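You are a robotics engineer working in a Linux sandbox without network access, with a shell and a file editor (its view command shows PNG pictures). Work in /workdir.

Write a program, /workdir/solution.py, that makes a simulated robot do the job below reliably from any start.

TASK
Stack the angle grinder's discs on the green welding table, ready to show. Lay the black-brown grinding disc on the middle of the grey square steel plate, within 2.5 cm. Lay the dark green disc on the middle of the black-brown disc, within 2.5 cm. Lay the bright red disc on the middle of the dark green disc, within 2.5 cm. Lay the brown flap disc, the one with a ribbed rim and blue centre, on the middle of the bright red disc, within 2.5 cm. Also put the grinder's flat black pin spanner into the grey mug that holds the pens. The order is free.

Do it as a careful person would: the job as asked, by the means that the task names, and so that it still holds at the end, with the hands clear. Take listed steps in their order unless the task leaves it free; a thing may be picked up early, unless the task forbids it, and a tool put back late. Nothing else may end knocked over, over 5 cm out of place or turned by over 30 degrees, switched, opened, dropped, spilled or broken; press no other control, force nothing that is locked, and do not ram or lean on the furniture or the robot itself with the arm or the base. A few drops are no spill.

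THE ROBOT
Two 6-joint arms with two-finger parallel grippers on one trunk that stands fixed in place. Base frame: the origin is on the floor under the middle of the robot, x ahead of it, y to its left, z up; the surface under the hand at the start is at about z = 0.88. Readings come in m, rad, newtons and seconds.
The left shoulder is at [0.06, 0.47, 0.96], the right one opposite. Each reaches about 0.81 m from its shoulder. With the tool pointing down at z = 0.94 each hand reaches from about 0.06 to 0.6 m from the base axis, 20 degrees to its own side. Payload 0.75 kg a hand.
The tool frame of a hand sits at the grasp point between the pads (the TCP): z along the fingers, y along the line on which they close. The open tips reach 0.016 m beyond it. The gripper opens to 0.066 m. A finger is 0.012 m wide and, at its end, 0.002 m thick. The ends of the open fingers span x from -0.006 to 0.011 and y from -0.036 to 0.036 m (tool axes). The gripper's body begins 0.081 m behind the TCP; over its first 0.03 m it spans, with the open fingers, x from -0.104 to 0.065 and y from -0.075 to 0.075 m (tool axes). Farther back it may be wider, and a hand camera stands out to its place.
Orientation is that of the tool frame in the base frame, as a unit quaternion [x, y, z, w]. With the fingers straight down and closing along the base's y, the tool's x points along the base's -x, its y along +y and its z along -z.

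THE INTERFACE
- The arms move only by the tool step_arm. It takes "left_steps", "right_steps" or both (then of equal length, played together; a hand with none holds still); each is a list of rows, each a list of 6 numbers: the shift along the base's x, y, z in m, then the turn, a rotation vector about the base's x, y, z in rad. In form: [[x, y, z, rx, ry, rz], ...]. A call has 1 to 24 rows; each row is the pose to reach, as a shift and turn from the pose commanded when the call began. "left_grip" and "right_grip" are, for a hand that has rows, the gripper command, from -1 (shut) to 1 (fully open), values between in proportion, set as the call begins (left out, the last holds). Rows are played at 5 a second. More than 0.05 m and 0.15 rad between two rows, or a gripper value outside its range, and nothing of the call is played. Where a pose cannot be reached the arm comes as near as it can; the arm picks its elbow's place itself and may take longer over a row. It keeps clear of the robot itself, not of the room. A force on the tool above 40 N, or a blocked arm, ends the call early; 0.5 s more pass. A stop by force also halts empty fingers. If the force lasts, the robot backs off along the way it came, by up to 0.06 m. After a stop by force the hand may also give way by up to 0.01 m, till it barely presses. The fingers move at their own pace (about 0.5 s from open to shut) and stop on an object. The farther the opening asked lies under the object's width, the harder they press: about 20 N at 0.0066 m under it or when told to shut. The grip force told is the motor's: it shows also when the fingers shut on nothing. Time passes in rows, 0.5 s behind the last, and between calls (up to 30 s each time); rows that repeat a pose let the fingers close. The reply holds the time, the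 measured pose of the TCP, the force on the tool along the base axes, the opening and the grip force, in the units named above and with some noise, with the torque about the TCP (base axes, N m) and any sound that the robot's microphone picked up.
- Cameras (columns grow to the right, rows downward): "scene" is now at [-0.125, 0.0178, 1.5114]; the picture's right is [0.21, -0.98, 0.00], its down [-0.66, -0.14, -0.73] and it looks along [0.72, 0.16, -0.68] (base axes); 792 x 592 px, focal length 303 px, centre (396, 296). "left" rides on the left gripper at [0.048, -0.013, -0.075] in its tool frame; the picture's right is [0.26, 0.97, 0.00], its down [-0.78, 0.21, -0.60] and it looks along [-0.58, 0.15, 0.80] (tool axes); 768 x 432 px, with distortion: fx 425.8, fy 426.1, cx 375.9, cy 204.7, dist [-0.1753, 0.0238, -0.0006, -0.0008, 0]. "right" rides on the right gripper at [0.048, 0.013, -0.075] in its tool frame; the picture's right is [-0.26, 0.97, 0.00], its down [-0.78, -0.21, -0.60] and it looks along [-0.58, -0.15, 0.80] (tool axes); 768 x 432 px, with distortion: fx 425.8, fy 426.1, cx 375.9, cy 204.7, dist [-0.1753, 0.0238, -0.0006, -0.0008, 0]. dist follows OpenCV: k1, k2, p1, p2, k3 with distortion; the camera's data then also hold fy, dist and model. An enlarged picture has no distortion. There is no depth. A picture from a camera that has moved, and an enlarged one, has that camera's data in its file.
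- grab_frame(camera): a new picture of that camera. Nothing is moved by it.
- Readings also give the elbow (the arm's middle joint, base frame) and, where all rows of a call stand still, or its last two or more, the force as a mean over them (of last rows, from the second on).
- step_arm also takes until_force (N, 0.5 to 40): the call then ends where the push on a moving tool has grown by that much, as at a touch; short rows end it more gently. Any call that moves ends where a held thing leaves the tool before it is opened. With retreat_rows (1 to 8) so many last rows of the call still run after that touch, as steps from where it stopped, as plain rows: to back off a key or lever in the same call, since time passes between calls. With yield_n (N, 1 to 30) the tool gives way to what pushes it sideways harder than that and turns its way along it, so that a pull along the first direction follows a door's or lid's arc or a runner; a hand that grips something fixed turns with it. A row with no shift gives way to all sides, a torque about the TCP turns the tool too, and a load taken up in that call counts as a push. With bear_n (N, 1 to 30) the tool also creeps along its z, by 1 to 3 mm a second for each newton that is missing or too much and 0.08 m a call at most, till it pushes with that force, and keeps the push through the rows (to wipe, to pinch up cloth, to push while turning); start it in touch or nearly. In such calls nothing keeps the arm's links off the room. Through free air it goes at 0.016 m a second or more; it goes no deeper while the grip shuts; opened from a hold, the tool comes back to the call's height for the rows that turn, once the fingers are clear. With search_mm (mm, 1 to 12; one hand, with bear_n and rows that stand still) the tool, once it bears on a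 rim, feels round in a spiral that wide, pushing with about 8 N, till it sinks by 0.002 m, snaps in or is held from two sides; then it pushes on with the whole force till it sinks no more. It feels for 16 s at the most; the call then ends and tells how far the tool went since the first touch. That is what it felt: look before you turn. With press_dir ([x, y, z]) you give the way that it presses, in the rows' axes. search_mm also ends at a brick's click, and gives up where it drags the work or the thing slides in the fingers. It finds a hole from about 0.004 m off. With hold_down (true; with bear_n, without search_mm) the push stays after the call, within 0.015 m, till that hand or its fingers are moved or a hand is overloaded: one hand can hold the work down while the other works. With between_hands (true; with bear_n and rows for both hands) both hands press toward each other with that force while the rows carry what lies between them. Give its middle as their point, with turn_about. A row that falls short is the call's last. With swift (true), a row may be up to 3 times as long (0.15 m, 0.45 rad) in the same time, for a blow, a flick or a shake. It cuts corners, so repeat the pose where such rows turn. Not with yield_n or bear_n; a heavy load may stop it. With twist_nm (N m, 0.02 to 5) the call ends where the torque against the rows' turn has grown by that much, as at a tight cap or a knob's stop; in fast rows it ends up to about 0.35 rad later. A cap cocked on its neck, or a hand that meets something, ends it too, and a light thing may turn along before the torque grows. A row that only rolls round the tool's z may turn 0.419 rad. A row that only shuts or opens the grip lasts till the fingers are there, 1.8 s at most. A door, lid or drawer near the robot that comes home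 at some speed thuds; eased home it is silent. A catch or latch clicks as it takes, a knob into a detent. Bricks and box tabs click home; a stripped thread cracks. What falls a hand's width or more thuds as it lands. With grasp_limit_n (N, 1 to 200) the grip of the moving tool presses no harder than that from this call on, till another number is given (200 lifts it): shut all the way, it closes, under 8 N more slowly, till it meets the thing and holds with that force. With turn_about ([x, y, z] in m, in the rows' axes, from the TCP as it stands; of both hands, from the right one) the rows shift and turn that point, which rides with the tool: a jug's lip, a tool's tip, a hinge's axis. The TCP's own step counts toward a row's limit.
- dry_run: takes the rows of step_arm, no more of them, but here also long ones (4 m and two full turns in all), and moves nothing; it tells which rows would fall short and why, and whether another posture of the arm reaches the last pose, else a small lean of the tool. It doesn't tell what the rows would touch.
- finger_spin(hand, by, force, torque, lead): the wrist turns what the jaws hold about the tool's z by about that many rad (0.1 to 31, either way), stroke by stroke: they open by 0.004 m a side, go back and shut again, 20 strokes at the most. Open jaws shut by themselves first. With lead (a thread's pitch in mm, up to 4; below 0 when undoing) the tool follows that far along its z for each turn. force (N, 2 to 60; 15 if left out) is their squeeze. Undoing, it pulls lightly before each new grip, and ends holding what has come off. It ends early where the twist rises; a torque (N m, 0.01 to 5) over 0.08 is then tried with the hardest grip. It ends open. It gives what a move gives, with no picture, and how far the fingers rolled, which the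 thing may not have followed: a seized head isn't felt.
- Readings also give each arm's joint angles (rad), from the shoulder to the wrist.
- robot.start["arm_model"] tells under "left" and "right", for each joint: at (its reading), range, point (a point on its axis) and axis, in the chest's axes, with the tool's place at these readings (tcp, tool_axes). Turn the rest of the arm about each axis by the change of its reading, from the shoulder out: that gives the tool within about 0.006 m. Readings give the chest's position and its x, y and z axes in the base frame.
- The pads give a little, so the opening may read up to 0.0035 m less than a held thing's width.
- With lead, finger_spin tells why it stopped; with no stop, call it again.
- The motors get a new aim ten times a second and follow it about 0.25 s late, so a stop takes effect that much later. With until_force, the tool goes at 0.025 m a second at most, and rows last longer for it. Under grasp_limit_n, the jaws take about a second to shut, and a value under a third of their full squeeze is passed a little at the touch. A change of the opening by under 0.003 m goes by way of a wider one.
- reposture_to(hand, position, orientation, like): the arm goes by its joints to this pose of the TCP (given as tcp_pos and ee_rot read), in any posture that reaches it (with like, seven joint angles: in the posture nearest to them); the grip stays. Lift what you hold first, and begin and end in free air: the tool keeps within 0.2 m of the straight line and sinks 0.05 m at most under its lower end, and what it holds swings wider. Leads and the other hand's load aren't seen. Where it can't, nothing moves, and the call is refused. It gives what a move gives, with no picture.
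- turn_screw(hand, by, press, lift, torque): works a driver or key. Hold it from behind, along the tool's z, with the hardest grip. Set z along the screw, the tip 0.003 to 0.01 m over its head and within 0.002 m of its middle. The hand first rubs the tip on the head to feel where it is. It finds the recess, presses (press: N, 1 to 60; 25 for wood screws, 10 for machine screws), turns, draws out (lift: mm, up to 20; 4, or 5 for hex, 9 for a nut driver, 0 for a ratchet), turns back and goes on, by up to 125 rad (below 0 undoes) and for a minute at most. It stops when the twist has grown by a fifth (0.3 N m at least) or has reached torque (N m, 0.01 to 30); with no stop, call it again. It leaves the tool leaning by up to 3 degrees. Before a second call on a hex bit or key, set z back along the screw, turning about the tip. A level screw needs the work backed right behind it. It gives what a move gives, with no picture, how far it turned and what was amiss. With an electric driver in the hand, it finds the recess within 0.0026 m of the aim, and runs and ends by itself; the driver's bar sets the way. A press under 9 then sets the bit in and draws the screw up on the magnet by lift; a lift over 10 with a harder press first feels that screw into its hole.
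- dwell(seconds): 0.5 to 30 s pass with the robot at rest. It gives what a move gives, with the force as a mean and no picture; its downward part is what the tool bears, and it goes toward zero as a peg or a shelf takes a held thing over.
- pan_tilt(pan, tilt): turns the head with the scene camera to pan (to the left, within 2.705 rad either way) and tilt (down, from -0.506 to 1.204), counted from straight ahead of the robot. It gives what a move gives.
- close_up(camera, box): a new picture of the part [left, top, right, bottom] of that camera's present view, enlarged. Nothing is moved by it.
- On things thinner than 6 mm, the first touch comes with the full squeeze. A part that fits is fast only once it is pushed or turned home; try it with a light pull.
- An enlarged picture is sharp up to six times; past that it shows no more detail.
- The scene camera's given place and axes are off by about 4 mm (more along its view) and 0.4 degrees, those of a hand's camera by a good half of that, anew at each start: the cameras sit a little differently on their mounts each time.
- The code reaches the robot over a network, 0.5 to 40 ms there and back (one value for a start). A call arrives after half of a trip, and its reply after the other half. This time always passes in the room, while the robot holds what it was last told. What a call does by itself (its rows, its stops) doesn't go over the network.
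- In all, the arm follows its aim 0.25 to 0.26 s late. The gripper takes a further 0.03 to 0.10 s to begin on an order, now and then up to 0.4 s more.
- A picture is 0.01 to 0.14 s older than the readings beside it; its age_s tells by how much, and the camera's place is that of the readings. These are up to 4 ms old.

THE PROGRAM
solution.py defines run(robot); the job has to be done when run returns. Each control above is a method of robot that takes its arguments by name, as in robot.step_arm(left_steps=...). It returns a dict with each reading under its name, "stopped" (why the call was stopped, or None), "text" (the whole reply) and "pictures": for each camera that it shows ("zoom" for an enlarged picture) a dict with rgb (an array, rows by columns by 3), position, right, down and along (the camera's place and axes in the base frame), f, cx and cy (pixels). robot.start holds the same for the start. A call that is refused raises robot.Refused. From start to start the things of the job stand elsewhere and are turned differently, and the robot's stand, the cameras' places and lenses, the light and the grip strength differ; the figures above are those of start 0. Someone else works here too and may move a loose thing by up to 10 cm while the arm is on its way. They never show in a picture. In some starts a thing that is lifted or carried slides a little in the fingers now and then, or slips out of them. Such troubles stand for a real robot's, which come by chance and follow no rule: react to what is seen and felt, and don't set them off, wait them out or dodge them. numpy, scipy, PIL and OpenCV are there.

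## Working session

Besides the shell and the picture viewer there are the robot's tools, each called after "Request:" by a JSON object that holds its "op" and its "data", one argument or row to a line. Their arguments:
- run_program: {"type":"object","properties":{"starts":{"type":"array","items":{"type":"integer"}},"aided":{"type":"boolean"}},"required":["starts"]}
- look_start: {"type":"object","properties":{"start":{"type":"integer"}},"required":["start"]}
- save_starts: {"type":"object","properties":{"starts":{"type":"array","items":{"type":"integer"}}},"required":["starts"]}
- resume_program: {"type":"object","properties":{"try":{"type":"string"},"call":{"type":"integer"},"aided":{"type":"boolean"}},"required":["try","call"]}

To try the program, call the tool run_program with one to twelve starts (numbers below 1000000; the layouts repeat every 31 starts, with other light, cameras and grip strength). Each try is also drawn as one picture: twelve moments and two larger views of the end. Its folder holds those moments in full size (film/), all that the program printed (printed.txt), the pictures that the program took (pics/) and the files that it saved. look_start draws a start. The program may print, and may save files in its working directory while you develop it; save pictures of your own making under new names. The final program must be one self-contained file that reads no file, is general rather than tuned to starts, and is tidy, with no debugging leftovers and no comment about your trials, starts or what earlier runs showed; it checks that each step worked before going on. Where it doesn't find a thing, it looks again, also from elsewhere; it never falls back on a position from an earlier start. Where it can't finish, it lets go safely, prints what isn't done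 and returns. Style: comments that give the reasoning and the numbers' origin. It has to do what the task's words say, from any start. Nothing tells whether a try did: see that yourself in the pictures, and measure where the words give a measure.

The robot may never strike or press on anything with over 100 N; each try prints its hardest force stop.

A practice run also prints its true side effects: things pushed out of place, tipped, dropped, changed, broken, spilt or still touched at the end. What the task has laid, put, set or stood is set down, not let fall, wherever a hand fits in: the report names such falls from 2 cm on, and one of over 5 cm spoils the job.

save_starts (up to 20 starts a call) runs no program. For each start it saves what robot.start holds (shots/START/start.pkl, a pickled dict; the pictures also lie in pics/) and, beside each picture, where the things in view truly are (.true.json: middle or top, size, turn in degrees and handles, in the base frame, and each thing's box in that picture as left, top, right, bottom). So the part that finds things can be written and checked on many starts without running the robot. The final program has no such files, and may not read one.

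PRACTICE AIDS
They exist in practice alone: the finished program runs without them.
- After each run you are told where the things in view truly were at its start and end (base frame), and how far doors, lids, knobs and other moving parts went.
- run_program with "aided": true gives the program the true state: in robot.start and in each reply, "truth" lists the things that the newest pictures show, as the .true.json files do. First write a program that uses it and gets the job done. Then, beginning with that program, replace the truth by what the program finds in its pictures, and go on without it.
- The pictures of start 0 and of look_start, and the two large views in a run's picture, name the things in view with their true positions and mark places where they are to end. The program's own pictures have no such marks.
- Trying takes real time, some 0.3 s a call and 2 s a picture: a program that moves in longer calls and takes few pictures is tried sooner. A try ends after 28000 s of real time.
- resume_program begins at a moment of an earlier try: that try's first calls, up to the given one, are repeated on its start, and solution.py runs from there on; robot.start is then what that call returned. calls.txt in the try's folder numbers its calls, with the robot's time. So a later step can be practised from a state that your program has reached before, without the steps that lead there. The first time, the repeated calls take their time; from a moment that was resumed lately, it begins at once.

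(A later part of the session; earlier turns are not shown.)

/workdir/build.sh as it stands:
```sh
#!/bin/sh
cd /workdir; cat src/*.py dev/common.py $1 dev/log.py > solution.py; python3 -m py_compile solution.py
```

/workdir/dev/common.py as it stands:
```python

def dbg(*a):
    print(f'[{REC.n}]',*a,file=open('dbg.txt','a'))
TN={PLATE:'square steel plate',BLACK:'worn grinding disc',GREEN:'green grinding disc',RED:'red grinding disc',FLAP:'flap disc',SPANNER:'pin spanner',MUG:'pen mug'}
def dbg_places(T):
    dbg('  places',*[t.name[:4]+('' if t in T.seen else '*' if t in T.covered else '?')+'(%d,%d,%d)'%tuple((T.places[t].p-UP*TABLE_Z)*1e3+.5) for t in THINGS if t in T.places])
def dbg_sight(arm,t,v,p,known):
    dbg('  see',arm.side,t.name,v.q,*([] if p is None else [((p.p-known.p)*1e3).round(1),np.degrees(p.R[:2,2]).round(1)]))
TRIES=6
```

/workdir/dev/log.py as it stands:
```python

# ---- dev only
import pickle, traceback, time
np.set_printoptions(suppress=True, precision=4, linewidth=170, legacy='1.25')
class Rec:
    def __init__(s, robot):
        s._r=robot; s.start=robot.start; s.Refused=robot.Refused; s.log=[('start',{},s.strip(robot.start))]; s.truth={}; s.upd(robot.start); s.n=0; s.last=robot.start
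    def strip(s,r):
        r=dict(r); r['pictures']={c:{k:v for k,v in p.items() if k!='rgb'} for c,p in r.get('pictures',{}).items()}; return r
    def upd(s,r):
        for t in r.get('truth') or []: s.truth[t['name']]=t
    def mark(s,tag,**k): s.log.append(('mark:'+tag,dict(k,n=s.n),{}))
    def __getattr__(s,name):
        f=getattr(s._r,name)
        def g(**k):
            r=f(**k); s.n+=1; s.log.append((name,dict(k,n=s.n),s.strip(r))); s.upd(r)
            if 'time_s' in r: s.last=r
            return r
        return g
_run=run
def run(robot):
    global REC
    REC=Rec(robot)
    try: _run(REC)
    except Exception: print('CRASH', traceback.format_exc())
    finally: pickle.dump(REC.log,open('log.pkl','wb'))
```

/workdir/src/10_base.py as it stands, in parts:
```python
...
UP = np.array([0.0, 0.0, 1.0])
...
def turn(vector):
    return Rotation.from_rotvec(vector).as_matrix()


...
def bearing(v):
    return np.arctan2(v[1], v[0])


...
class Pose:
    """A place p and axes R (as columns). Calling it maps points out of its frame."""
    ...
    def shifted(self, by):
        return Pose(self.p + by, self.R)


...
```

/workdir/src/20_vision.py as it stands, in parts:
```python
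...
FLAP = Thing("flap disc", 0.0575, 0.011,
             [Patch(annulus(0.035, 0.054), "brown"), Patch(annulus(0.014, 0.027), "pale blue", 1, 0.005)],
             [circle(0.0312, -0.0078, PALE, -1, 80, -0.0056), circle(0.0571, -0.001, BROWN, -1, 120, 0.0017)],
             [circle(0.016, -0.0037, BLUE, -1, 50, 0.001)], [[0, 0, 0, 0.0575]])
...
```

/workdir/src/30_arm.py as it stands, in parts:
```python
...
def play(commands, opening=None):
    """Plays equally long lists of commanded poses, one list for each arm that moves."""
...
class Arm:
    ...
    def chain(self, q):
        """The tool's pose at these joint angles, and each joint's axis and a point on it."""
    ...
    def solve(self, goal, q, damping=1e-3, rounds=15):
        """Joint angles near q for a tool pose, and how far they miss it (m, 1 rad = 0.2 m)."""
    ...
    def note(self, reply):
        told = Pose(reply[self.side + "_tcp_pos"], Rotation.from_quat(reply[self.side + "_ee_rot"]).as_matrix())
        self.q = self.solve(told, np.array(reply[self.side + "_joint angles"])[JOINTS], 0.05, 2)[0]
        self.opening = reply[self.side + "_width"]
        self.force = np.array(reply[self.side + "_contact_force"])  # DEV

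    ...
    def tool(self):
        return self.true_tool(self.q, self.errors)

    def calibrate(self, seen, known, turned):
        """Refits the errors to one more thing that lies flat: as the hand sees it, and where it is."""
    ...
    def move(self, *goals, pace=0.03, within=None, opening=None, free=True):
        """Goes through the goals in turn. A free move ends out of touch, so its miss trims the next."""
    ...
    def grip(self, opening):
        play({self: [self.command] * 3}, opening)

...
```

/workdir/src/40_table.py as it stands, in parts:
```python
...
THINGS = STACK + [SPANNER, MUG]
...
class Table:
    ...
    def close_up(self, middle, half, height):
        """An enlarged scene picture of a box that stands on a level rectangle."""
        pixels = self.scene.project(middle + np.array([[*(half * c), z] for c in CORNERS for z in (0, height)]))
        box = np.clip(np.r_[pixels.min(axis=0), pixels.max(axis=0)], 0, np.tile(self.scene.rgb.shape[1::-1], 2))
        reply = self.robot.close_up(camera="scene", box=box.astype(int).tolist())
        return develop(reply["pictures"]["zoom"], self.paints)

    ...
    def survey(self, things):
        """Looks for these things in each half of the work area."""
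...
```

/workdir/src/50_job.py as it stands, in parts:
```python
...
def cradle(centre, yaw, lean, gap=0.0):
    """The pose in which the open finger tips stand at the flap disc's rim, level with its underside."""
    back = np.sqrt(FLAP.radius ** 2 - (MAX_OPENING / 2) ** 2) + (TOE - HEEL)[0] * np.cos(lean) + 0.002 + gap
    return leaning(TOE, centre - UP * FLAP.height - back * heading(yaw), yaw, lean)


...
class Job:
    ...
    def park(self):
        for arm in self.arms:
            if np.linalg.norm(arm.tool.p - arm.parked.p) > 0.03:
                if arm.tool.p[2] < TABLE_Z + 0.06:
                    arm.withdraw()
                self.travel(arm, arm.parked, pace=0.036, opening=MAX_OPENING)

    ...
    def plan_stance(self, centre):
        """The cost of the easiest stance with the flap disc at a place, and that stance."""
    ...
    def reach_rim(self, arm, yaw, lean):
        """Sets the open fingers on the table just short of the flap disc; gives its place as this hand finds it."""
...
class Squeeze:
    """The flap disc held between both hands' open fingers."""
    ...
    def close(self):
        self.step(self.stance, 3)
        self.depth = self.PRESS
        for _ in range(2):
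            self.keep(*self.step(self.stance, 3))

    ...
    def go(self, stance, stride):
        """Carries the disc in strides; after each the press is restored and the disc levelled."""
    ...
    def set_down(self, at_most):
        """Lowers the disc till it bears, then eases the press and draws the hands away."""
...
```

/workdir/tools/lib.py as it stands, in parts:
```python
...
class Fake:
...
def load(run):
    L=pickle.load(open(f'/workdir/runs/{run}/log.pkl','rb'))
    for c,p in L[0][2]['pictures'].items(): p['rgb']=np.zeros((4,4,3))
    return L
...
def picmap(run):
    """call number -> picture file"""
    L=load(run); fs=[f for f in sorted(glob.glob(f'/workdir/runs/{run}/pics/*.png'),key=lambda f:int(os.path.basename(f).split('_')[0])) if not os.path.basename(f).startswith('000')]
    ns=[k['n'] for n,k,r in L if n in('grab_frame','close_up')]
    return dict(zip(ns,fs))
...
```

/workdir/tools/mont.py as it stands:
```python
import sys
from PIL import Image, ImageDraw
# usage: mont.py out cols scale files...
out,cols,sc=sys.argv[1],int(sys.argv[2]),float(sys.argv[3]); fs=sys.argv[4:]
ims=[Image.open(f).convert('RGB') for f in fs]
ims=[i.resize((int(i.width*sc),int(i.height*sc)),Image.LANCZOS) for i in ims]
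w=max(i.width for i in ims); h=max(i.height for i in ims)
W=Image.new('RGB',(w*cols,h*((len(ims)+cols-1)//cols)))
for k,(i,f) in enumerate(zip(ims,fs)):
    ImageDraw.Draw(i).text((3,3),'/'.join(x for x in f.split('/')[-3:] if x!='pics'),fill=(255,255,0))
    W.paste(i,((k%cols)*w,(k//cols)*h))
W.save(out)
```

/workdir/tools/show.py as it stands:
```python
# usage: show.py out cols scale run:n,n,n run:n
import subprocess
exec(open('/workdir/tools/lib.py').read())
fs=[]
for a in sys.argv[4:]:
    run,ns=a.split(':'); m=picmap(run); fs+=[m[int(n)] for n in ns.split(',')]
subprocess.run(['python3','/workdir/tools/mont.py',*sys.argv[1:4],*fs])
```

View /workdir/pics/a1.png

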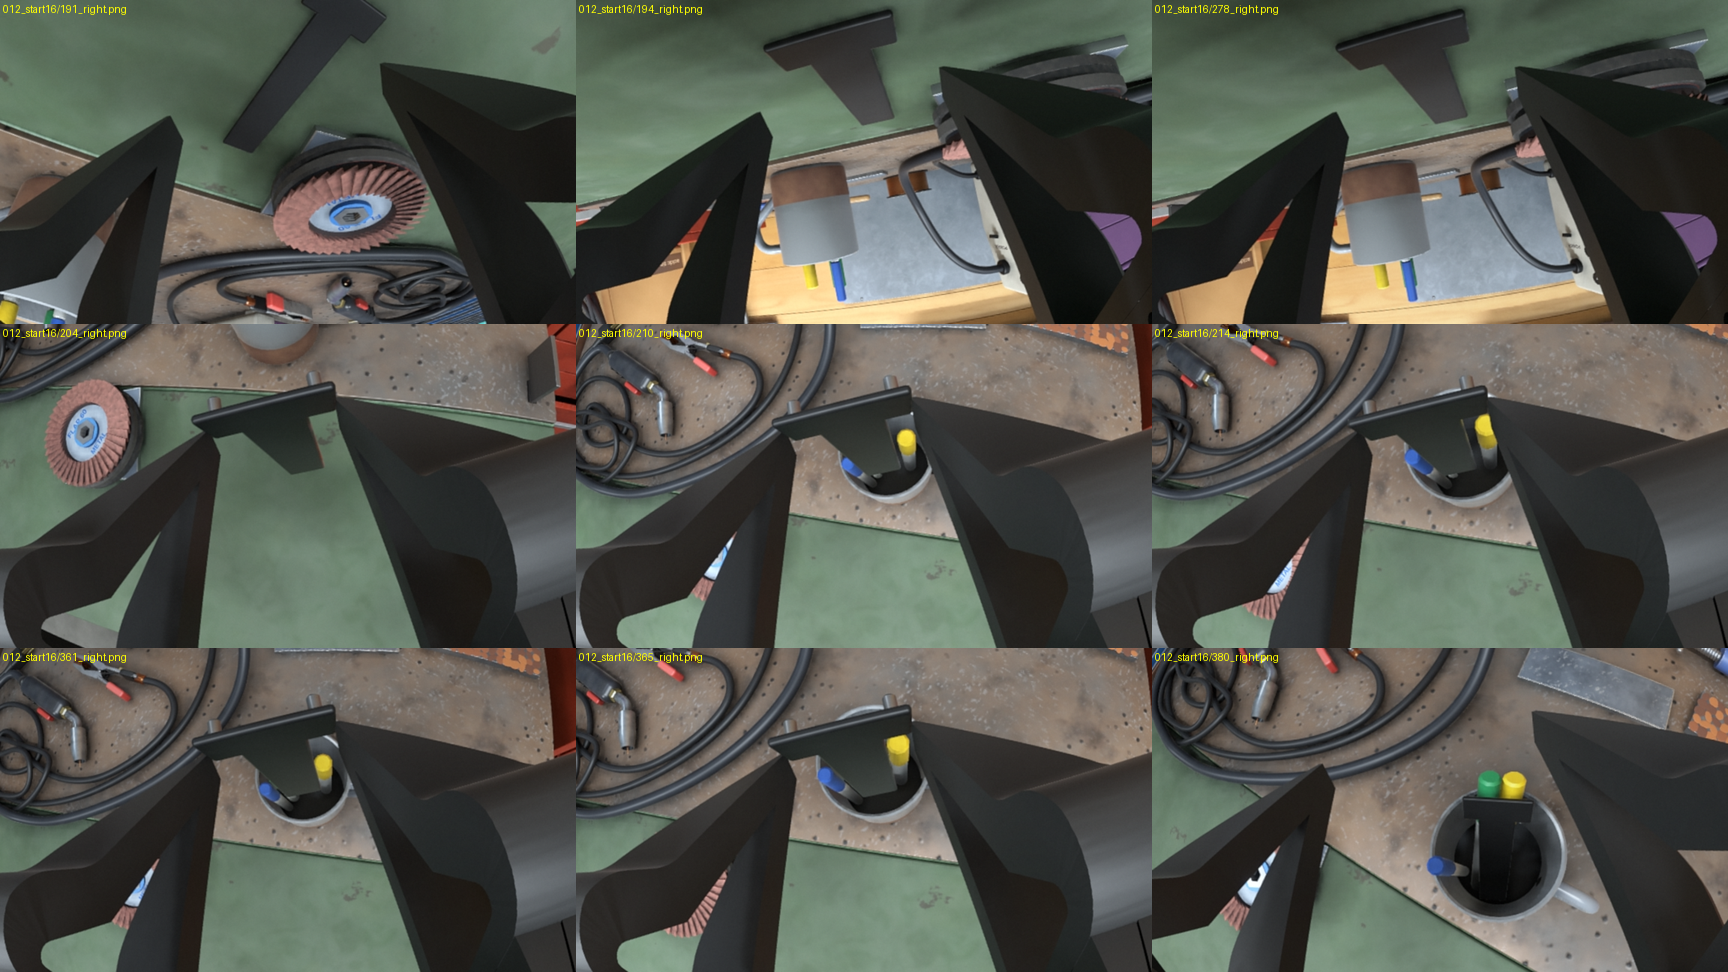

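```bash
cd /workdir && cat dev/exp_flap.py; cut -c1-170 runs/007_start4/dbg.txt | tail -30
```

```text
def run(robot):
    arms={s:Arm(robot,s) for s in ('left','right')}
    park={s:Pose([.28,y,1.12],tool_axes(0)) for s,y in (('left',.53),('right',-.53))}
    for s,a in arms.items(): a.move(park[s],.04)
    robot.pan_tilt(pan=0,tilt=0.85)
    scene=View(robot.grab_frame(camera='scene')['pictures']['scene'])
    F=survey(robot,scene); a=arms['left']
    for t,dy,ln in ((BLACK,0,.3),(BLACK,1.5,0),(FLAP,1,.1),(FLAP,0,0)):
        y=bearing(F[t].p-a.shoulder)+dy
        a.move(tipat(F[t].p,y,ln,[-.022,0,.085])); p,_=see(a,t,F[t])
    def at(dx,dy,lean=0): return tipat(p.p+heading(y)*dx+heading(y+np.pi/2)*dy,y,lean,(TIP if lean==0 else np.array([.0087,0,.016]))+[0,.033,0])
    a.move(at(0,0).shifted(UP*.012),.02,within=.001); p,_=see(a,FLAP,F[FLAP],False)
    for dx,dy,lean in [(0,0,0),(0,.002,0),(0,-.003,0),(0,-.011,0),(0,.02,0),(0,.027,0),(0,.036,0),(0,0,.45),(-.003,0,.45),(-.005,0,.45),(-.007,0,.45),(-.009,0,.45)]:
        if dy>.015: dx,dy=dy,-.004
        g=at(dx,dy,lean); a.move(g.shifted(UP*.004),.005,within=.0007)
        a.move(g.shifted(-UP*.003),.002,learn=False); st(a,g,f'probe {dx} {dy} {lean}')
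        while a.tool.p[2]-g.p[2]<-.0015 and a.force[2]<10 and a.tool.p[2]-g.p[2]>-.012:
            z=a.tool.p[2]-g.p[2]; a.move(g.shifted(UP*(z-.003)),.002,learn=False); st(a,g,'   deeper')
            if a.tool.p[2]-g.p[2]>z-.001: break
        if dx==0 and dy==0: a.look()
        a.move(g.shifted(UP*.008),.005)
    a.move(a.tool.shifted(UP*.08)); see(a,FLAP,F[FLAP],False)
[6] {'steel': ([0.43, -0.009], (1.0, 0.84, 108)), 'dark ': ([0.319, -0.053], (0.81, 1.0, 199)), 'red d': ([0.399, -0.387], (0.76, 1.0, 200)), 'pin s': ([0.38, -0.133], (1
[8]  see steel plate (0.57, 0.95, 121) [-1.1 -1.6 -2.9] [0.5 0.3] -> [ 0. -0. -0.] [0. 0.]
[10]  see flap disc (0.55, 0.47, 111) [0.3 3.3 4.3] [0.1 0.4] -> [-0.3  2.1  1. ] [0.  0.2]
[13]  see steel plate (0.76, 1.0, 125) [-0.5  6.6 -6.5] [0.2 1.5] -> [0.2 0.5 0. ] [0.  0.1]
[15]  see flap disc (0.52, 0.57, 129) [ 0.5 -2.   3.1] [-0.7  0.5] -> [ 0. -1.  1.] [-0.3  0.3]
```

```bash
cd /workdir && cat > dev/exp_flap2.py <<'EOF'
def run(robot):
    job=Job(robot); job.park(); job.table.survey(THINGS)
    for arm in job.arms: job.calibrate(arm); job.park()
    L,R=job.arms; T=job.table
    def zoom(tag):
        T.close_up(T.places[FLAP].p,np.array([.08,.1]),.05); t=robot.truth['flap disc']
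        s=f"{tag} tilt {t['tilt']} z {t['foot_top_z']} w {L.opening} {R.opening} F {np.linalg.norm(L.force):.0f} {np.linalg.norm(R.force):.0f}"; dbg(s); print(s)
    for press,G in [(.0045,0),(.003,8),(.003,200),(.0045,5),(.002,12),(0,-.35),(0,-.1)]:
        print('---',press,G); dbg('---',press,G)
        Squeeze.PRESS=press
        try:
            if G<0:
                yaw=bearing(T.places[FLAP].p-L.shoulder); c=job.reach_rim(L,yaw,-G)
                L.move(cradle(c,yaw,-G,-.003),pace=.003,free=False)
                robot.step_arm(left_steps=[[0]*6]*5,left_grip=-1,grasp_limit_n=200); L.grip(0); zoom('shut')
                g=L.tool; L.move(g.shifted(UP*.015),pace=.004,free=False); zoom('lift'); L.move(g,pace=.004,free=False); L.grip(.066)
            else:
                cost,first=job.plan_stance(T.places[FLAP].p)
                found = {arm: job.reach_rim(arm, first[3] + np.pi * i, first[4 + i]) for i, arm in enumerate(job.arms)}
                first[:3] = np.mean(list(found.values()), axis=0)
                hold = Squeeze(job, {arm: centre - first[:3] for arm, centre in found.items()}, first)
                hold.close(); hold.keep=lambda *a:None
                if G:
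                    r=robot.step_arm(left_steps=[[0]*6]*6,right_steps=[[0]*6]*6,left_grip=-1,right_grip=-1,grasp_limit_n=G); L.note(r); R.note(r)
                zoom('closed')
                hold.go(first+[0,0,.012,0,0,0],.015); zoom('lift')
                hold.go(first+[0,0,.024,0,0,0],.015)
                hold.go(first+[.05,-.05,.024,0,0,0],.05); zoom('out')
                hold.go(first+[0,0,.024,0,0,0],.05); zoom('back')
                hold.go(first+[0,0,.005,0,0,0],.015); zoom('down')
                hold.go(first,.015)
                play({a:[a.command]*3 for a in job.arms},.066)
                hold.set_down(.003)
        except Trouble as e:
            print(str(e)[:100],L.opening,R.opening); play({a:[a.command]*3 for a in job.arms},.066)
        job.park(); T.survey(THINGS)
EOF
./build.sh dev/exp_flap2.py
```

```text
(no output)
```

Request:
{"op": "run_program", "data": {
  "starts": [0,4],
  "aided": true
}}

```text
start 0: the program ran to its end; ended at 424 s after 269 calls; force stops 0; side effects: none; picture: runs/013_start0/film.png
truly, at the start (base frame, m): worn grinding disc middle [0.375, 0.391, 0.882], turned 13.0 degrees; square steel plate middle [0.444, -0.003, 0.883], turned -90.0 degrees; green grinding disc middle [0.32, -0.05, 0.882], turned -90.0 degrees; red grinding disc middle [0.369, -0.281, 0.883], turned -18.0 degrees; flap disc middle [0.311, 0.108, 0.885], turned 80.0 degrees; pin spanner middle [0.381, -0.13, 0.881], turned -90.0 degrees; pen mug middle [0.565, -0.243, 0.931], turned -90.0 degrees; blue paint pen middle [0.544, -0.205, 0.955], turned -85.0 degrees; green paint pen middle [0.557, -0.209, 0.95], turned -85.0 degrees; yellow paint pen middle [0.569, -0.243, 0.95], turned -85.0 degrees;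 gun hose middle [0.631, 0.084, 0.928]; earth lead middle [0.607, 0.123, 0.892]
truly, at the end (base frame, m): worn grinding disc middle [0.375, 0.391, 0.882], turned 13.0 degrees; square steel plate middle [0.444, -0.003, 0.883], turned -90.0 degrees; green grinding disc middle [0.319, -0.056, 0.882], turned -93.0 degrees; red grinding disc middle [0.369, -0.281, 0.883], turned -18.0 degrees; flap disc middle [0.441, 0.008, 0.891], turned 62.0 degrees; pin spanner middle [0.381, -0.131, 0.881], turned -89.0 degrees; pen mug middle [0.565, -0.243, 0.931], turned -90.0 degrees; yellow paint pen middle [0.569, -0.243, 0.95], turned -85.0 degrees; blue paint pen middle [0.544, -0.205, 0.955], turned -85.0 degrees
truly, parts that move: gun trigger slides from 0 (shut) to 5 (open) mm: -0 at the start, -0 to -0 on the way, -0 at the end; earth clamp lever turns from 0 (shut) to 22 (open) degrees: -0 at the start, -0 to -0 on the way, -0 at the end; wire speed dial turns from 0 (shut) to 270 (open) degrees: 135 at the start, 135 to 135 on the way, 135 at the end
--- 0.0045 0
closed tilt 0 z [0.88, 0.891] w 0.0661 0.0661 F 17 18
lift tilt 1 z [0.885, 0.898] w 0.0661 0.0661 F 13 14
out tilt 1 z [0.904, 0.917] w 0.0661 0.0661 F 18 17
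back tilt 1 z [0.902, 0.917] w 0.0661 0.0661 F 12 26
down tilt 1 z [0.885, 0.897] w 0.0661 0.0661 F 9 7
--- 0.003 8
closed tilt 0 z [0.88, 0.891] w 0.0619 0.0604 F 10 13
a move was stopped: stopped in row 5 (right hand): the held thing left the tool; the commanded pose  0.0479 0.0452
--- 0.003 200
closed tilt 0 z [0.88, 0.891] w 0.0 0.0 F 19 22
lift tilt 1 z [0.88, 0.892] w 0.0 0.0 F 13 17
out tilt 0 z [0.88, 0.891] w 0.0 0.0 F 13 17
back tilt 0 z [0.88, 0.891] w 0.0 0.0 F 14 18
down tilt 0 z [0.88, 0.891] w 0.0 0.0 F 16 13
--- 0.0045 5
closed tilt 0 z [0.88, 0.891] w 0.065 0.0654 F 14 10
lift tilt 3 z [0.88, 0.9] w 0.0616 0.0631 F 8 10
out tilt 1 z [0.903, 0.916] w 0.06 0.0631 F 21 18
a move was stopped: stopped in row 6 (left hand): the held thing left the tool; the commanded pose i 0.0467 0.0532
--- 0.002 12
closed tilt 5 z [0.878, 0.903] w 0.0 0.0 F 3 9
lift tilt 5 z [0.878, 0.903] w 0.0 0.0 F 8 9
out tilt 5 z [0.878, 0.903] w 0.0 0.0 F 20 15
back tilt 5 z [0.878, 0.903] w 0.0 0.0 F 18 16
down tilt 5 z [0.878, 0.903] w 0.0 0.0 F 6 8
--- 0 -0.35
shut tilt 0 z [0.886, 0.897] w 0.0 0.0657 F 10 14
lift tilt 0 z [0.886, 0.897] w 0.0 0.0657 F 9 14
--- 0 -0.1
shut tilt 0 z [0.886, 0.897] w 0.0 0.0657 F 17 14
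lift tilt 0 z [0.886, 0.897] w 0.0 0.0657 F 8 14

start 4: the program ran to its end; ended at 373 s after 220 calls; force stops 0; side effects: none; picture: runs/013_start4/film.png
truly, at the start (base frame, m): worn grinding disc middle [0.324, 0.327, 0.882], turned -99.0 degrees; square steel plate middle [0.43, -0.007, 0.883], turned -90.0 degrees; green grinding disc middle [0.32, -0.05, 0.882], turned -90.0 degrees; red grinding disc middle [0.398, -0.383, 0.883], turned -17.0 degrees; flap disc middle [0.333, 0.13, 0.885], turned 6.0 degrees; pin spanner middle [0.381, -0.13, 0.881], turned -90.0 degrees; pen mug middle [0.565, -0.243, 0.931], turned -90.0 degrees; blue paint pen middle [0.544, -0.205, 0.955], turned -85.0 degrees; green paint pen middle [0.557, -0.209, 0.95], turned -85.0 degrees; yellow paint pen middle [0.569, -0.242, 0.95], turned -85.0 degrees; welder cord middle [0.622, 0.302, 0.905]
truly, at the end (base frame, m): worn grinding disc middle [0.324, 0.327, 0.882], turned -99.0 degrees; square steel plate middle [0.435, -0.026, 0.883], turned -86.0 degrees; green grinding disc middle [0.32, -0.05, 0.882], turned -90.0 degrees; red grinding disc middle [0.398, -0.383, 0.883], turned -17.0 degrees; flap disc middle [0.415, 0.081, 0.885], turned -10.0 degrees; pin spanner middle [0.381, -0.13, 0.881], turned -90.0 degrees; pen mug middle [0.565, -0.243, 0.931], turned -90.0 degrees; yellow paint pen middle [0.569, -0.242, 0.95], turned -85.0 degrees; blue paint pen middle [0.544, -0.205, 0.955], turned -85.0 degrees
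truly, parts that move: gun trigger slides from 0 (shut) to 5 (open) mm: -0 at the start, -0 to -0 on the way, -0 at the end; earth clamp lever turns from 0 (shut) to 22 (open) degrees: -0 at the start, -0 to -0 on the way, -0 at the end; wire speed dial turns from 0 (shut) to 270 (open) degrees: 135 at the start, 135 to 135 on the way, 135 at the end
--- 0.0045 0
closed tilt 0 z [0.88, 0.891] w 0.066 0.066 F 14 28
lift tilt 2 z [0.882, 0.898] w 0.066 0.066 F 12 13
out tilt 1 z [0.903, 0.918] w 0.066 0.066 F 19 19
back tilt 3 z [0.88, 0.898] w 0.066 0.066 F 15 20
down tilt 3 z [0.879, 0.898] w 0.066 0.0658 F 7 16
--- 0.003 8
closed tilt 4 z [0.879, 0.899] w 0.0 0.0 F 17 8
lift tilt 3 z [0.879, 0.899] w 0.0 0.0 F 13 15
the left hand cannot reach there 0.0 0.0
--- 0.003 200
closed tilt 3 z [0.879, 0.899] w 0.0 0.0 F 23 10
lift tilt 7 z [0.879, 0.905] w 0.0 0.0 F 12 15
the left hand cannot reach there 0.0 0.0
--- 0.0045 5
closed tilt 3 z [0.879, 0.898] w 0.048 0.0283 F 11 8
lift tilt 0 z [0.88, 0.891] w 0.0358 0.0 F 12 10
the left hand cannot reach there 0.0 0.0
--- 0.002 12
the flap disc is not where it was 0.0658 0.0658
--- 0 -0.35
shut tilt 0 z [0.88, 0.891] w 0.0 0.0658 F 14 5
lift tilt 0 z [0.88, 0.891] w 0.0 0.0658 F 9 5
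--- 0 -0.1
shut tilt 0 z [0.88, 0.891] w 0.0 0.0658 F 14 5
lift tilt 0 z [0.88, 0.891] w 0.0 0.0658 F 8 5
```

```bash
cd /workdir && for r in 013_start4 013_start0; do grep -v "lower\|under\|mount\|survey\|places" runs/$r/dbg.txt | cut -c1-150 | sed -n '/--- 0.0045 0/,/--- 0.003 200/p'; done;  python3 - <<'EOF'
exec(open('/workdir/tools/lib.py').read())
m=picmap('013_start4'); print({n:f[-12:] for n,f in m.items() if n<70})
EOF
```

```text
[20] --- 0.0045 0
[22]   see left flap disc (0.33, 0.66) [ 1.9 -1.5  3.8] [-0.6  0.6]
[28]   touch flap left lean 0.61 -0.1
[30]   see right flap disc (0.65, 0.71) [0.7 0.2 1.8] [-0.1  0.2]
[36]   touch flap right lean 0.61 -0.1
[37]    sq [0.332 0.127 0.892] depth 0.0 press 1.1 [2.  1.6 0.2] [ 0.4 -0.5 -0.1] 15 22
[38]    sq [0.332 0.127 0.892] depth 4.5 press 3.4 [ 3.3 -0.7 -0.2] [1.2 1.4 0.1] 18 28
[39]    sq [0.332 0.127 0.892] depth 5.2 press 4.1 [ 3.4 -1.  -0.2] [1.6 1.3 0.1] 14 28
[40] closed tilt 0 z [0.88, 0.891] w 0.066 0.066 F 14 28
[41]    sq [0.332 0.127 0.904] depth 5.5 press 4.4 [ 2.9 -1.2 -5.6] [ 1.8  0.9 -8.7] 12 13
[42] lift tilt 2 z [0.882, 0.898] w 0.066 0.066 F 12 13
[43]    sq [0.332 0.127 0.916] depth 5.5 press 4.5 [ 1.4 -0.9 -2.9] [ 0.7  1.1 -3. ] 14 13
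[44]    sq [0.357 0.102 0.916] depth 5.5 press 4.4 [ 0.6 -0.4  2.8] [0.2 1.9 0.3] 17 21
[45]    sq [0.382 0.077 0.916] depth 5.5 press 4.3 [ 1.  -0.5  0.6] [0.7 2.  2. ] 19 19
[46] out tilt 1 z [0.903, 0.918] w 0.066 0.066 F 19 19
[47]    sq [0.357 0.102 0.916] depth 5.5 press 0.1 [-1.6 -5.9 -0.9] [-3.1  4.9  5.4] 17 20
[48]    sq [0.332 0.127 0.916] depth 5.5 press 0.6 [-0.4 -5.7  1.6] [-2.4  4.2  1.2] 15 20
[49] back tilt 3 z [0.88, 0.898] w 0.066 0.066 F 15 20
[50]    sq [0.332 0.127 0.907] depth 5.5 press -0.2 [-0.  -5.9  2.2] [-1.6  5.6  1.2] 7 5
[51]    sq [0.332 0.127 0.897] depth 5.5 press -1.7 [ 0.3 -5.9  0.5] [-0.3  8.6  8.1] 7 16
[52] down tilt 3 z [0.879, 0.898] w 0.066 0.0658 F 7 16
[53]    sq [0.332 0.127 0.892] depth 5.5 press -3.1 [ 0.3 -7.1  0.8] [ 0.7 10.2 12.9] 6 17
[55]    sq [0.332 0.127 0.889] depth 5.5 press -3.6 [ 1.  -7.3  2.7] [ 1.3 11.  15.5] 16 23
[62] --- 0.003 8
[64]   see left flap disc (0.24, 0.63) [-3.3 -0.1  6. ] [-0.4  3.8]
[72]   touch flap left lean 0.61 -4.2
[74]   see right flap disc (0.41, 0.71) [-2.9 -0.5  5. ] [0.6 3.3]
[83]   touch flap right lean 0.61 -2.1
[84]    sq [0.379 0.083 0.893] depth 0.0 press 1.0 [ 1.3 -0.7  0.1] [-0.3 -1.8  1.2] 23 21
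[85]    sq [0.379 0.083 0.893] depth 3.0 press 2.9 [ 0.8 -1.1  0.1] [-0.1  0.2  0.5] 26 23
[86]    sq [0.379 0.083 0.893] depth 3.0 press 2.9 [ 0.3 -0.2  0.3] [-0.4  1.   0.5] 8 3
[88] closed tilt 4 z [0.879, 0.899] w 0.0 0.0 F 17 8
[89]    sq [0.379 0.083 0.905] depth 3.1 press 13.2 [10.3 11.5 -6. ] [-6.3 -0.1 -6.8] 13 15
[90] lift tilt 3 z [0.879, 0.899] w 0.0 0.0 F 13 15
[91]    sq [0.379 0.083 0.917] depth 3.1 press 1.0 [-3.8 -5.4 -1. ] [-0.8 -2.4  3.4] 8 8
[92]    sq [0.404 0.058 0.917] depth 3.1 press 0.5 [-2.8 -2.7  2.9] [ 1.9 -0.1  2.1] 30 17
[101] --- 0.003 200
[20] --- 0.0045 0
[22]   see left flap disc (0.63, 0.69) [ 1.2 -1.5  1.9] [ 0.1 -0.1]
[28]   touch flap left lean 0.61 -0.9
[30]   see right flap disc (0.69, 0.72) [-3.2  0.   0. ] [-0.4  0. ]
[36]   touch flap right lean 0.61 -0.5
[37]    sq [0.314 0.101 0.891] depth 0.0 press 0.5 [ 0.5 -1.1  0.4] [-0.7 -2.4  0.1] 12 18
[38]    sq [0.314 0.101 0.891] depth 4.5 press 4.1 [ 1.7 -2.4  0.2] [ 2.6 -1.4 -0.2] 22 29
[39]    sq [0.314 0.101 0.891] depth 4.8 press 4.3 [ 2.1 -2.4  0.3] [ 2.9 -1.2 -0.1] 17 18
[40] closed tilt 0 z [0.88, 0.891] w 0.0661 0.0661 F 17 18
[41]    sq [0.314 0.101 0.903] depth 4.9 press 4.6 [ 2.5 -1.3 -6.5] [ 3.2 -0.4 -5.8] 13 14
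[42] lift tilt 1 z [0.885, 0.898] w 0.0661 0.0661 F 13 14
[43]    sq [0.314 0.101 0.915] depth 4.9 press 4.5 [ 0.3 -1.5 -1.1] [ 1.2 -0.5 -6.2] 11 12
[44]    sq [0.339 0.076 0.915] depth 4.9 press 4.7 [ 1.1 -0.4  0.2] [ 1.7  0.3 -2.2] 18 20
[45]    sq [0.364 0.051 0.915] depth 4.9 press 4.5 [-0.  -0.9  0.6] [0.2 0.1 1.2] 18 17
[46] out tilt 1 z [0.904, 0.917] w 0.0661 0.0661 F 18 17
[47]    sq [0.339 0.076 0.915] depth 4.9 press 4.6 [-1.2 -0.7 -1.7] [-0.7  0.1  4.2] 14 24
[48]    sq [0.314 0.101 0.915] depth 4.9 press 4.7 [-0.2  0.3 -0.5] [0.9 0.9 1.3] 12 26
[49] back tilt 1 z [0.902, 0.917] w 0.0661 0.0661 F 12 26
[50]    sq [0.314 0.101 0.905] depth 4.9 press 4.7 [-0.5 -0.5  2.9] [ 0.8  0.3 -0.3] 10 7
[51]    sq [0.314 0.101 0.896] depth 4.9 press 4.7 [-0.3 -0.6  0.6] [0.6 0.  1.3] 9 7
[52] down tilt 1 z [0.885, 0.897] w 0.0661 0.0661 F 9 7
[53]    sq [0.314 0.101 0.891] depth 4.9 press 4.5 [-0.3 -0.7  0.8] [0.7 0.3 0.9] 10 8
[55]    sq [0.314 0.101 0.888] depth 4.9 press 4.5 [ 0.  -0.9  3.3] [1.1 0.1 2.8] 18 11
[56]    sq [0.314 0.101 0.885] depth 4.9 press 4.6 [ 0.3 -0.6  6.3] [1.3 0.1 5.6] 23 16
[63] --- 0.003 8
[65]   see left flap disc (0.6, 0.7) [ 0.8 -0.   0.6] [-0.  0.]
[71]   touch flap left lean 0.61 -0.4
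[73]   see right flap disc (0.68, 0.7) [-1.1  0.7 -0.2] [0.1 0.4]
[80]   touch flap right lean 0.61 -0.6
[81]    sq [0.315 0.1   0.891] depth 0.0 press 0.7 [ 0.9 -0.2 -0.1] [ 1.6 -1.6  0. ] 12 20
[82]    sq [0.315 0.1   0.891] depth 3.0 press 2.9 [ 0.9 -0.7 -0.1] [ 2.2 -0.3 -0.1] 14 25
[83]    sq [0.315 0.1   0.891] depth 3.1 press 2.9 [ 1.  -0.6 -0.2] [ 2.5 -0.1 -0.1] 11 10
[85] closed tilt 0 z [0.88, 0.891] w 0.0619 0.0604 F 10 13
[95] --- 0.003 200
{2: '02_scene.png', 5: '005_zoom.png', 6: '006_zoom.png', 8: '010_left.png', 10: '012_left.png', 12: '015_left.png', 15: '19_right.png', 17: '21_right.png', 19: '24_right.png', 22: '028_left.png', 30: '38_right.png', 40: '050_zoom.png', 42: '052_zoom.png', 46: '057_zoom.png', 49: '061_zoom.png', 52: '064_zoom.png', 61: '076_zoom.png', 62: '077_zoom.png', 64: '081_left.png'}
```

```bash
cd /workdir && cat > tools/sq.py <<'EOF'
exec(open('/workdir/tools/lib.py').read())
L=load(sys.argv[1]); lo,hi=map(int,sys.argv[2:4])
A={s:Arm(Fake(L[0][2]),s) for s in('left','right')}; C={s:a.command for s,a in A.items()}
for name,k,r in L[1:]:
    if name!='step_arm': continue
    out=[]
    for s,a in A.items():
        if s+'_steps' not in k: continue
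        st=np.array(k[s+'_steps'][-1]); C[s]=Pose(C[s].p+st[:3],turn(st[3:])@C[s].R)
        q0=a.q; a.note(r); qc=a.solve(C[s],a.q)[0]; tool,axes,points=a.chain(a.q)
        tau=np.cross(axes,tool.p-points)@a.force+axes@np.array(r[s+'_wrist_torque'])
        f=lambda v,w=4:''.join('%*.0f'%(w,x) for x in v)
        out.append(f"F{f(a.force)} Fy{-tau[0]/(tool.p[0]-.06):5.1f} dq{f((a.q-q0)*1e3,5)} e{f((a.q-qc)*1e3)}")
    if lo<=k['n']<=hi and len(out)==2: print(k['n'],' | '.join(out))
EOF
python3 tools/sq.py 013_start4 37 51; echo; python3 tools/sq.py 013_start0 37 56; echo; python3 tools/sq.py 012_start0 121 126;  python3 tools/sq.py 012_start0 239 255; echo; python3 tools/sq.py 012_start16 136 147; python3 tools/show.py pics/a1.png 2 1 013_start4:40,46
```

```text
37 F  -9  10   6 Fy -0.4 dq   14    7   -9    2  -12   16 e -11  -3  17   6   3 -14 | F -11 -20   0 Fy -2.3 dq    7   21  -34   -6    7   13 e  -6   7  18  13  -7 -17
38 F -11  14   5 Fy  1.9 dq    5    7   -8   -3   -2    4 e -18  -2  17   5   6 -23 | F -14 -25   1 Fy -1.8 dq    2    9  -20  -13   13   17 e  -9   3  22   8  -2 -13
39 F  -7  11   2 Fy  3.4 dq    2    0   -1   -5   -1    8 e -17   5  17  -0   3 -16 | F -13 -24  -2 Fy -1.5 dq   -1    4   -9   -4   11    1 e  -9  10  17   5   8 -13
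41 F   1   6 -10 Fy  7.8 dq    2  -10  -19  -36   30   53 e -15  38  14  -2  -1  -8 | F  -3  -8 -10 Fy  2.8 dq   -1   -2   -9   -5   15    6 e -10  52  27  15  -5 -27
43 F   1   6 -12 Fy  8.6 dq    2  -35  -14  -36   33   48 e -16  38  17  -0  -3 -14 | F  -3  -8 -10 Fy  3.2 dq    1  -20  -26  -18   44   28 e -12  52  25  15  -0 -28
44 F -10  13  -1 Fy  3.6 dq   25   80 -130  -31   14   68 e -15  -2  22  -3  -6  -4 | F  13  16  -2 Fy  6.4 dq  -65  -28   38   32   15  -83 e  -6  52   5   1   1 -16
45 F -11  15  -1 Fy  4.1 dq   17  105 -143  -24   22   49 e -17   2  20  -0  -3  -8 | F  13  14  -2 Fy  6.7 dq  -71  -19   29   43   17  -92 e  -7  51   3   4  -1 -20
47 F  14  -9  -2 Fy  4.7 dq   -8  -91  143   47  -30  -76 e  -5  37   5  13   1 -22 | F -11 -17  -1 Fy -2.7 dq   78    8  -22  -35  -29   95 e  -4   9  15  10   4 -15
48 F  12  -8  -2 Fy  4.6 dq  -22 -100  124   10   -4  -32 e  -2  31  -0  -1   6  -3 | F -10 -18  -0 Fy -2.3 dq   66   29  -38  -38  -19   83 e  -4   6  23  13   0 -19
50 F   2  -1   7 Fy -0.5 dq   -0   17   16   28  -28  -45 e  -1  -0   2   2   3 -10 | F  -0  -1   5 Fy  0.1 dq    0   17    2    7  -15  -10 e  -1   9   1   5   7  -7
51 F   2  -1   7 Fy  0.1 dq   -1   24   15   31  -28  -42 e  -2   0   4   4   0 -13 | F   5   8  12 Fy  2.4 dq    0    5    7   16  -28  -24 e   0   2  -5  10   2 -15

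37 F  -7   9   4 Fy -0.6 dq   17   17  -21   -7  -10   27 e  -9   1  16  31   6 -39 | F  -9 -16   2 Fy -1.2 dq    9   13  -23   -6    7   15 e -10   6  16  14   5 -22
38 F -11  18   6 Fy  4.4 dq    4    5   -8  -16   -2   21 e -15  -4  21  22   6 -33 | F -13 -26   2 Fy  1.3 dq   -2    9  -16  -11    6    9 e -18   4  19  10   7 -27
39 F  -9  14   1 Fy  3.8 dq   -1    1   -3   -5    3    5 e -14   5  15  16   8 -26 | F  -7 -17   0 Fy  3.1 dq    1    2   -5   -7    4    6 e -16  17  15   2  13 -19
41 F  -0   7 -10 Fy  7.9 dq   -4   -8  -21  -61   37   65 e -18  41  14  12   9 -28 | F  -4 -11  -8 Fy  5.0 dq   -0   -1  -23  -12   28   22 e -16  54  10   7  11 -22
43 F   1   5 -10 Fy  7.8 dq    5  -44  -15  -59   38   74 e -16  36  17  15   5 -29 | F   1  -7 -10 Fy  9.1 dq    5  -17  -13  -21   25   30 e -16  56  17   4   4 -22
44 F -10  15  -2 Fy  2.8 dq    5   96 -128  -35   15   37 e -16   8  18   9  -0 -30 | F  14  13  -4 Fy 11.7 dq  -69  -19   19   22   33  -69 e -12  59  -2  -5   5 -12
45 F -11  14  -2 Fy  1.4 dq    8   99 -139  -39   31   50 e -14   9  14   5   4 -25 | F  13  10  -5 Fy 11.1 dq  -69  -20   24   23   27  -70 e -11  53   3  -5   1  -8
47 F  12  -6  -3 Fy  7.5 dq   -4  -98  146   46  -34  -48 e -10  37   7  11   6 -21 | F -11 -21   0 Fy  1.6 dq   72    4  -16  -22  -26   73 e -16  10  17   1  14 -16
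48 F  11  -4  -1 Fy  8.3 dq  -10 -105  130   28  -16  -38 e -13  34   9  15   5 -26 | F -10 -24  -0 Fy  3.5 dq   68   30  -44  -31  -15   81 e -17  16   4  -1  27 -13
50 F   2   8   5 Fy 10.3 dq    2   13   11   31  -21  -35 e -18   3   6  11  10 -21 | F   3  -2   6 Fy  7.2 dq    0    7   28   14  -36  -27 e -15  14   0  -3  16 -15
51 F   2   6   7 Fy  7.7 dq   -1   29   13   47  -28  -57 e -16   7   3   9  13 -22 | F   3  -3   5 Fy  8.0 dq    1    8   14    8  -19  -12 e -14  11   0  -6  18 -11
53 F   1   6   8 Fy  6.4 dq    0   11    8   26  -14  -31 e -15   6   3  10  13 -24 | F   3  -2   7 Fy  7.1 dq   -0    7    8    9  -14  -13 e -15  10   1  -4  16 -14
54 F   2   5   7 Fy  6.4 dq    0    0    1    4   -3   -4 e -15   6   4  14  10 -28 | F   2  -5   6 Fy  7.0 dq    0    0    1    0   -1   -1 e -15  11   2  -4  15 -14
55 F   2  10  14 Fy 10.3 dq   -1    0    4   16   -7  -15 e -16  -2   3  13  13 -24 | F   4  -4  10 Fy  9.6 dq   -1   -1    5    3   -7   -5 e -16   5   2  -5  16 -13
56 F  -2  13  18 Fy  8.1 dq   -4    0    2   15    1  -15 e -20  -9   2  12  21 -21 | F   3  -7  14 Fy 11.3 dq   -1    1    1    6   -1   -2 e -17   2  -0  -3  22 -10

121 F -10  11   2 Fy -2.9 dq   19   12  -18   -7   -6   18 e -15  -2   4  10  31 -15 | F -10 -17  -0 Fy -3.1 dq    8   16  -29  -10    8   18 e -10   7  16  20   3 -27
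122 F  -9  15   2 Fy  3.3 dq    2    5   -3   -8   -6    8 e -23  -4  11   5  30 -21 | F -12 -24   2 Fy  0.5 dq   -3   10  -20   -8   14    8 e -18   5  17  20  11 -32
123 F  -7  11  -1 Fy  2.7 dq    1    0   -2   -7   -0   11 e -21   4   5  -2  27  -8 | F  -9 -20  -1 Fy  2.9 dq    0    1   -4   -9    5    9 e -17  17   9  10  18 -22
124 F  -0   0  -9 Fy  1.1 dq    8  -18  -22  -26   25   46 e -13  30   3  14  17 -14 | F  -1  -0  -9 Fy -0.3 dq    5   -5  -15   -9   15   21 e -11  51  15  20   2 -26
125 F   1  -0  -9 Fy  2.0 dq    4  -24  -20  -34   35   45 e -18  29   2  17  25 -22 | F  -1  -2  -9 Fy  0.7 dq    7  -10  -37  -23   40   34 e -11  52  13  22   4 -27
126 F   2   0   6 Fy  1.5 dq    1   -0    8   10  -12  -14 e -15  -3  -7  15  29 -19 | F   4   4   6 Fy  2.7 dq   -0   -1    6    3  -10   -6 e -10  13   0  17   9 -23
239 F  -9  11   3 Fy  0.6 dq   14    9  -13   -2   -3   11 e -19  -0  -3   0  38  -7 | F  -9 -17  -1 Fy -1.9 dq    7   22  -40  -25   20   28 e -10   9  10  16   7 -25
240 F -10  17   6 Fy  4.4 dq    4    1   -3   -6   -3    5 e -28  -4   1  -6  41 -13 | F -12 -26   3 Fy  2.6 dq   -3    9  -17   -7   13    6 e -15   5  16  16  11 -30
241 F  -5  13   2 Fy  6.5 dq    1    0   -2   -4    0    5 e -25   5  -5 -10  39  -7 | F  -4 -11   3 Fy  2.9 dq   -1    1   -2    1    3   -1 e -15  17  11  16  17 -29
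242 F   1   6  -9 Fy  8.6 dq    3  -16  -10  -25   16   41 e -22  32   3  -6  21  -7 | F  -2  -7 -10 Fy  2.5 dq   -1   -0  -15   -3   25    5 e -16  56  17  29   9 -43
243 F   1   6 -10 Fy  7.3 dq    3  -28  -18  -29   33   44 e -23  35   2  -5  22  -9 | F  -1  -6 -10 Fy  4.0 dq   -0  -24  -22  -18   46   24 e -20  56  17  31  10 -44
244 F   2   6  -9 Fy  8.6 dq    0  -25  -19  -21   31   35 e -23  35   2  -1  21 -13 | F  -2  -6  -9 Fy  3.0 dq    4  -19  -28  -31   44   36 e -15  55  12  14  16 -27
245 F -10  15  -1 Fy  2.8 dq   30   92 -138  -28  -12  102 e -23   3   1  -5  28  -5 | F  11  15  -3 Fy  3.8 dq -102  -22   36  112   27 -211 e -16  54   0  14  11 -32
246 F  -7  11   1 Fy  2.1 dq   23  101 -145  -25   -2   90 e -24   4   3   2  26 -13 | F   4   3  -3 Fy  4.0 dq  -99    1   -1   79   57 -171 e -14  49  -6   5  16 -21
247 F -12  15  -2 Fy  1.3 dq   24  105 -164  -34   12  109 e -21   4   4  10  20 -12 | F -15 -18  -2 Fy -0.8 dq  -98    3  -13   56   67 -154 e -12  14   8  -3  12 -17
248 F -14  14  -2 Fy -0.3 dq   16  112 -181  -41   22  105 e -21   3  12  18  13 -18 | F -16 -15  -1 Fy -2.0 dq  -96   39  -60   39   90 -125 e -12  19  -1  -6  19  -7
249 F   2   1   5 Fy  3.3 dq    0   16    3    6  -15  -16 e -18   7 -10  10  26 -12 | F   4  -1   6 Fy  5.1 dq   -1    9   22    9  -29  -18 e -15  16  -9  -8  22  -6
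250 F   4   1   6 Fy  5.0 dq    0   -0   16    5  -16   -8 e -17   4  -2  10  18 -12 | F   4  -3   6 Fy  6.1 dq    2    2    7    1  -11   -4 e -14  13  -7 -11  19  -5
251 F   5   0   7 Fy  4.7 dq    1    0    3    2   -5   -1 e -16   1  -4   9  19  -8 | F   3  -3   6 Fy  4.8 dq   -0    5    0    1   -2   -2 e -14  15 -12 -13  24  -2
252 F  -1   5   6 Fy  3.0 dq   -1    2    4    3   -4   -5 e -17  -1  -4   8  21  -7 | F   3  -3   7 Fy  5.5 dq    0   -0    8    6  -11   -9 e -14  11  -9 -11  19  -5
253 F   3   3   8 Fy  5.2 dq   -1    3    2    4   -5   -9 e -17  -1  -6   8  23 -10 | F   0  -4   7 Fy  3.6 dq   -0    5    0    0   -1   -2 e -14  12 -13 -15  25  -0
254 F   1   4   9 Fy  4.7 dq   -0    2    5    4   -7   -7 e -18  -3  -5   9  22 -11 | F   2  -2   7 Fy  4.4 dq    0    3    6    4  -10   -7 e -14  12 -11 -14  22  -1
255 F   6   3  13 Fy  8.2 dq   -2   -1    7   11   -8   -9 e -19  -9  -2  16  20 -13 | F   3  -4  11 Fy  6.4 dq   -2    0    3    8   -3   -9 e -16   8 -13  -9  25  -5

136 F  -9  12   7 Fy  0.8 dq   15    9  -15   -7   -8   16 e -12   4  11   6  11 -18 | F -12 -17   1 Fy -3.5 dq   10   16  -26   -7   -0   17 e  -6   6  17  14  -4 -16
137 F -10  15   5 Fy  3.9 dq    5    5  -10  -11   -3   18 e -17   3  11  -2  12 -13 | F -13 -22   3 Fy  0.0 dq    1   10  -19  -14   10   16 e -10   4  19   8   1 -13
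138 F  -8  14   2 Fy  5.3 dq    2    0   -2   -6   -1    9 e -17  11  10  -8  10  -5 | F  -5 -13   6 Fy  3.3 dq   -1    4   -9   -2    8   -1 e -10   7  11   6  11 -16
139 F   1   4 -11 Fy  6.1 dq   -0  -12  -12  -18   25   28 e -16  42  14   8   2 -21 | F  -1  -6 -10 Fy  4.3 dq   -0   -0  -12  -11   23   18 e -10  56  20  13   3 -20
140 F   1   4 -10 Fy  6.3 dq    2  -35  -14  -40   30   57 e -17  37  17   3  -1 -13 | F  -1  -6 -10 Fy  3.6 dq    4  -25  -20  -26   33   34 e -10  53  23   9  -3 -18
141 F  -0   5 -10 Fy  5.8 dq    0  -21  -21  -29   34   38 e -18  40  14   3   3 -15 | F  -3  -7 -10 Fy  2.3 dq   -1  -18  -22  -16   37   26 e  -9  51  22   8   0 -15
142 F -13  11  -0 Fy -0.9 dq  -19  128 -178   13   66  -39 e  -9   8  12 -10   3   1 | F  14  12  -3 Fy  8.6 dq  -72   -3    1   15   19  -40 e  -7  55   1   3  12 -14
143 F -13  10  -1 Fy -1.6 dq  -19  142 -201   11   81  -23 e  -9  10  11 -11   5   4 | F -16 -17  -3 Fy -3.3 dq  -71   -1   -8   12   14  -31 e  -7  15  11   2  12 -15
144 F -16  12  -1 Fy -2.3 dq  -13  150 -234    7   94   -2 e  -7  11  13  -5   3  -6 | F -18 -16  -1 Fy -5.0 dq  -69   11  -10   12    6  -27 e  -5  10  20   3   3 -14
145 F -21  13  -2 Fy -4.9 dq  -14  175 -296   -9  122   32 e  -9  12  11  -8   4  -6 | F -19 -15  -2 Fy -3.9 dq  -67   34  -59    1   37   -9 e  -4  17   3  -1  15  -6
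146 F   4  -1   6 Fy  1.8 dq    8    4   15   21  -21  -23 e  -6   7  -0   3   8  -7 | F   3   2   7 Fy  1.4 dq    0    1   27   18  -35  -19 e  -5  11  -5   4  13  -5
147 F   6  -2   7 Fy  3.1 dq   -1   -0    5    4   -9   -6 e  -6   4  -1   4   5  -7 | F   4   2   6 Fy  1.1 dq   -1    5    2    6   -4   -9 e  -6  13  -9   7  16 -10
```

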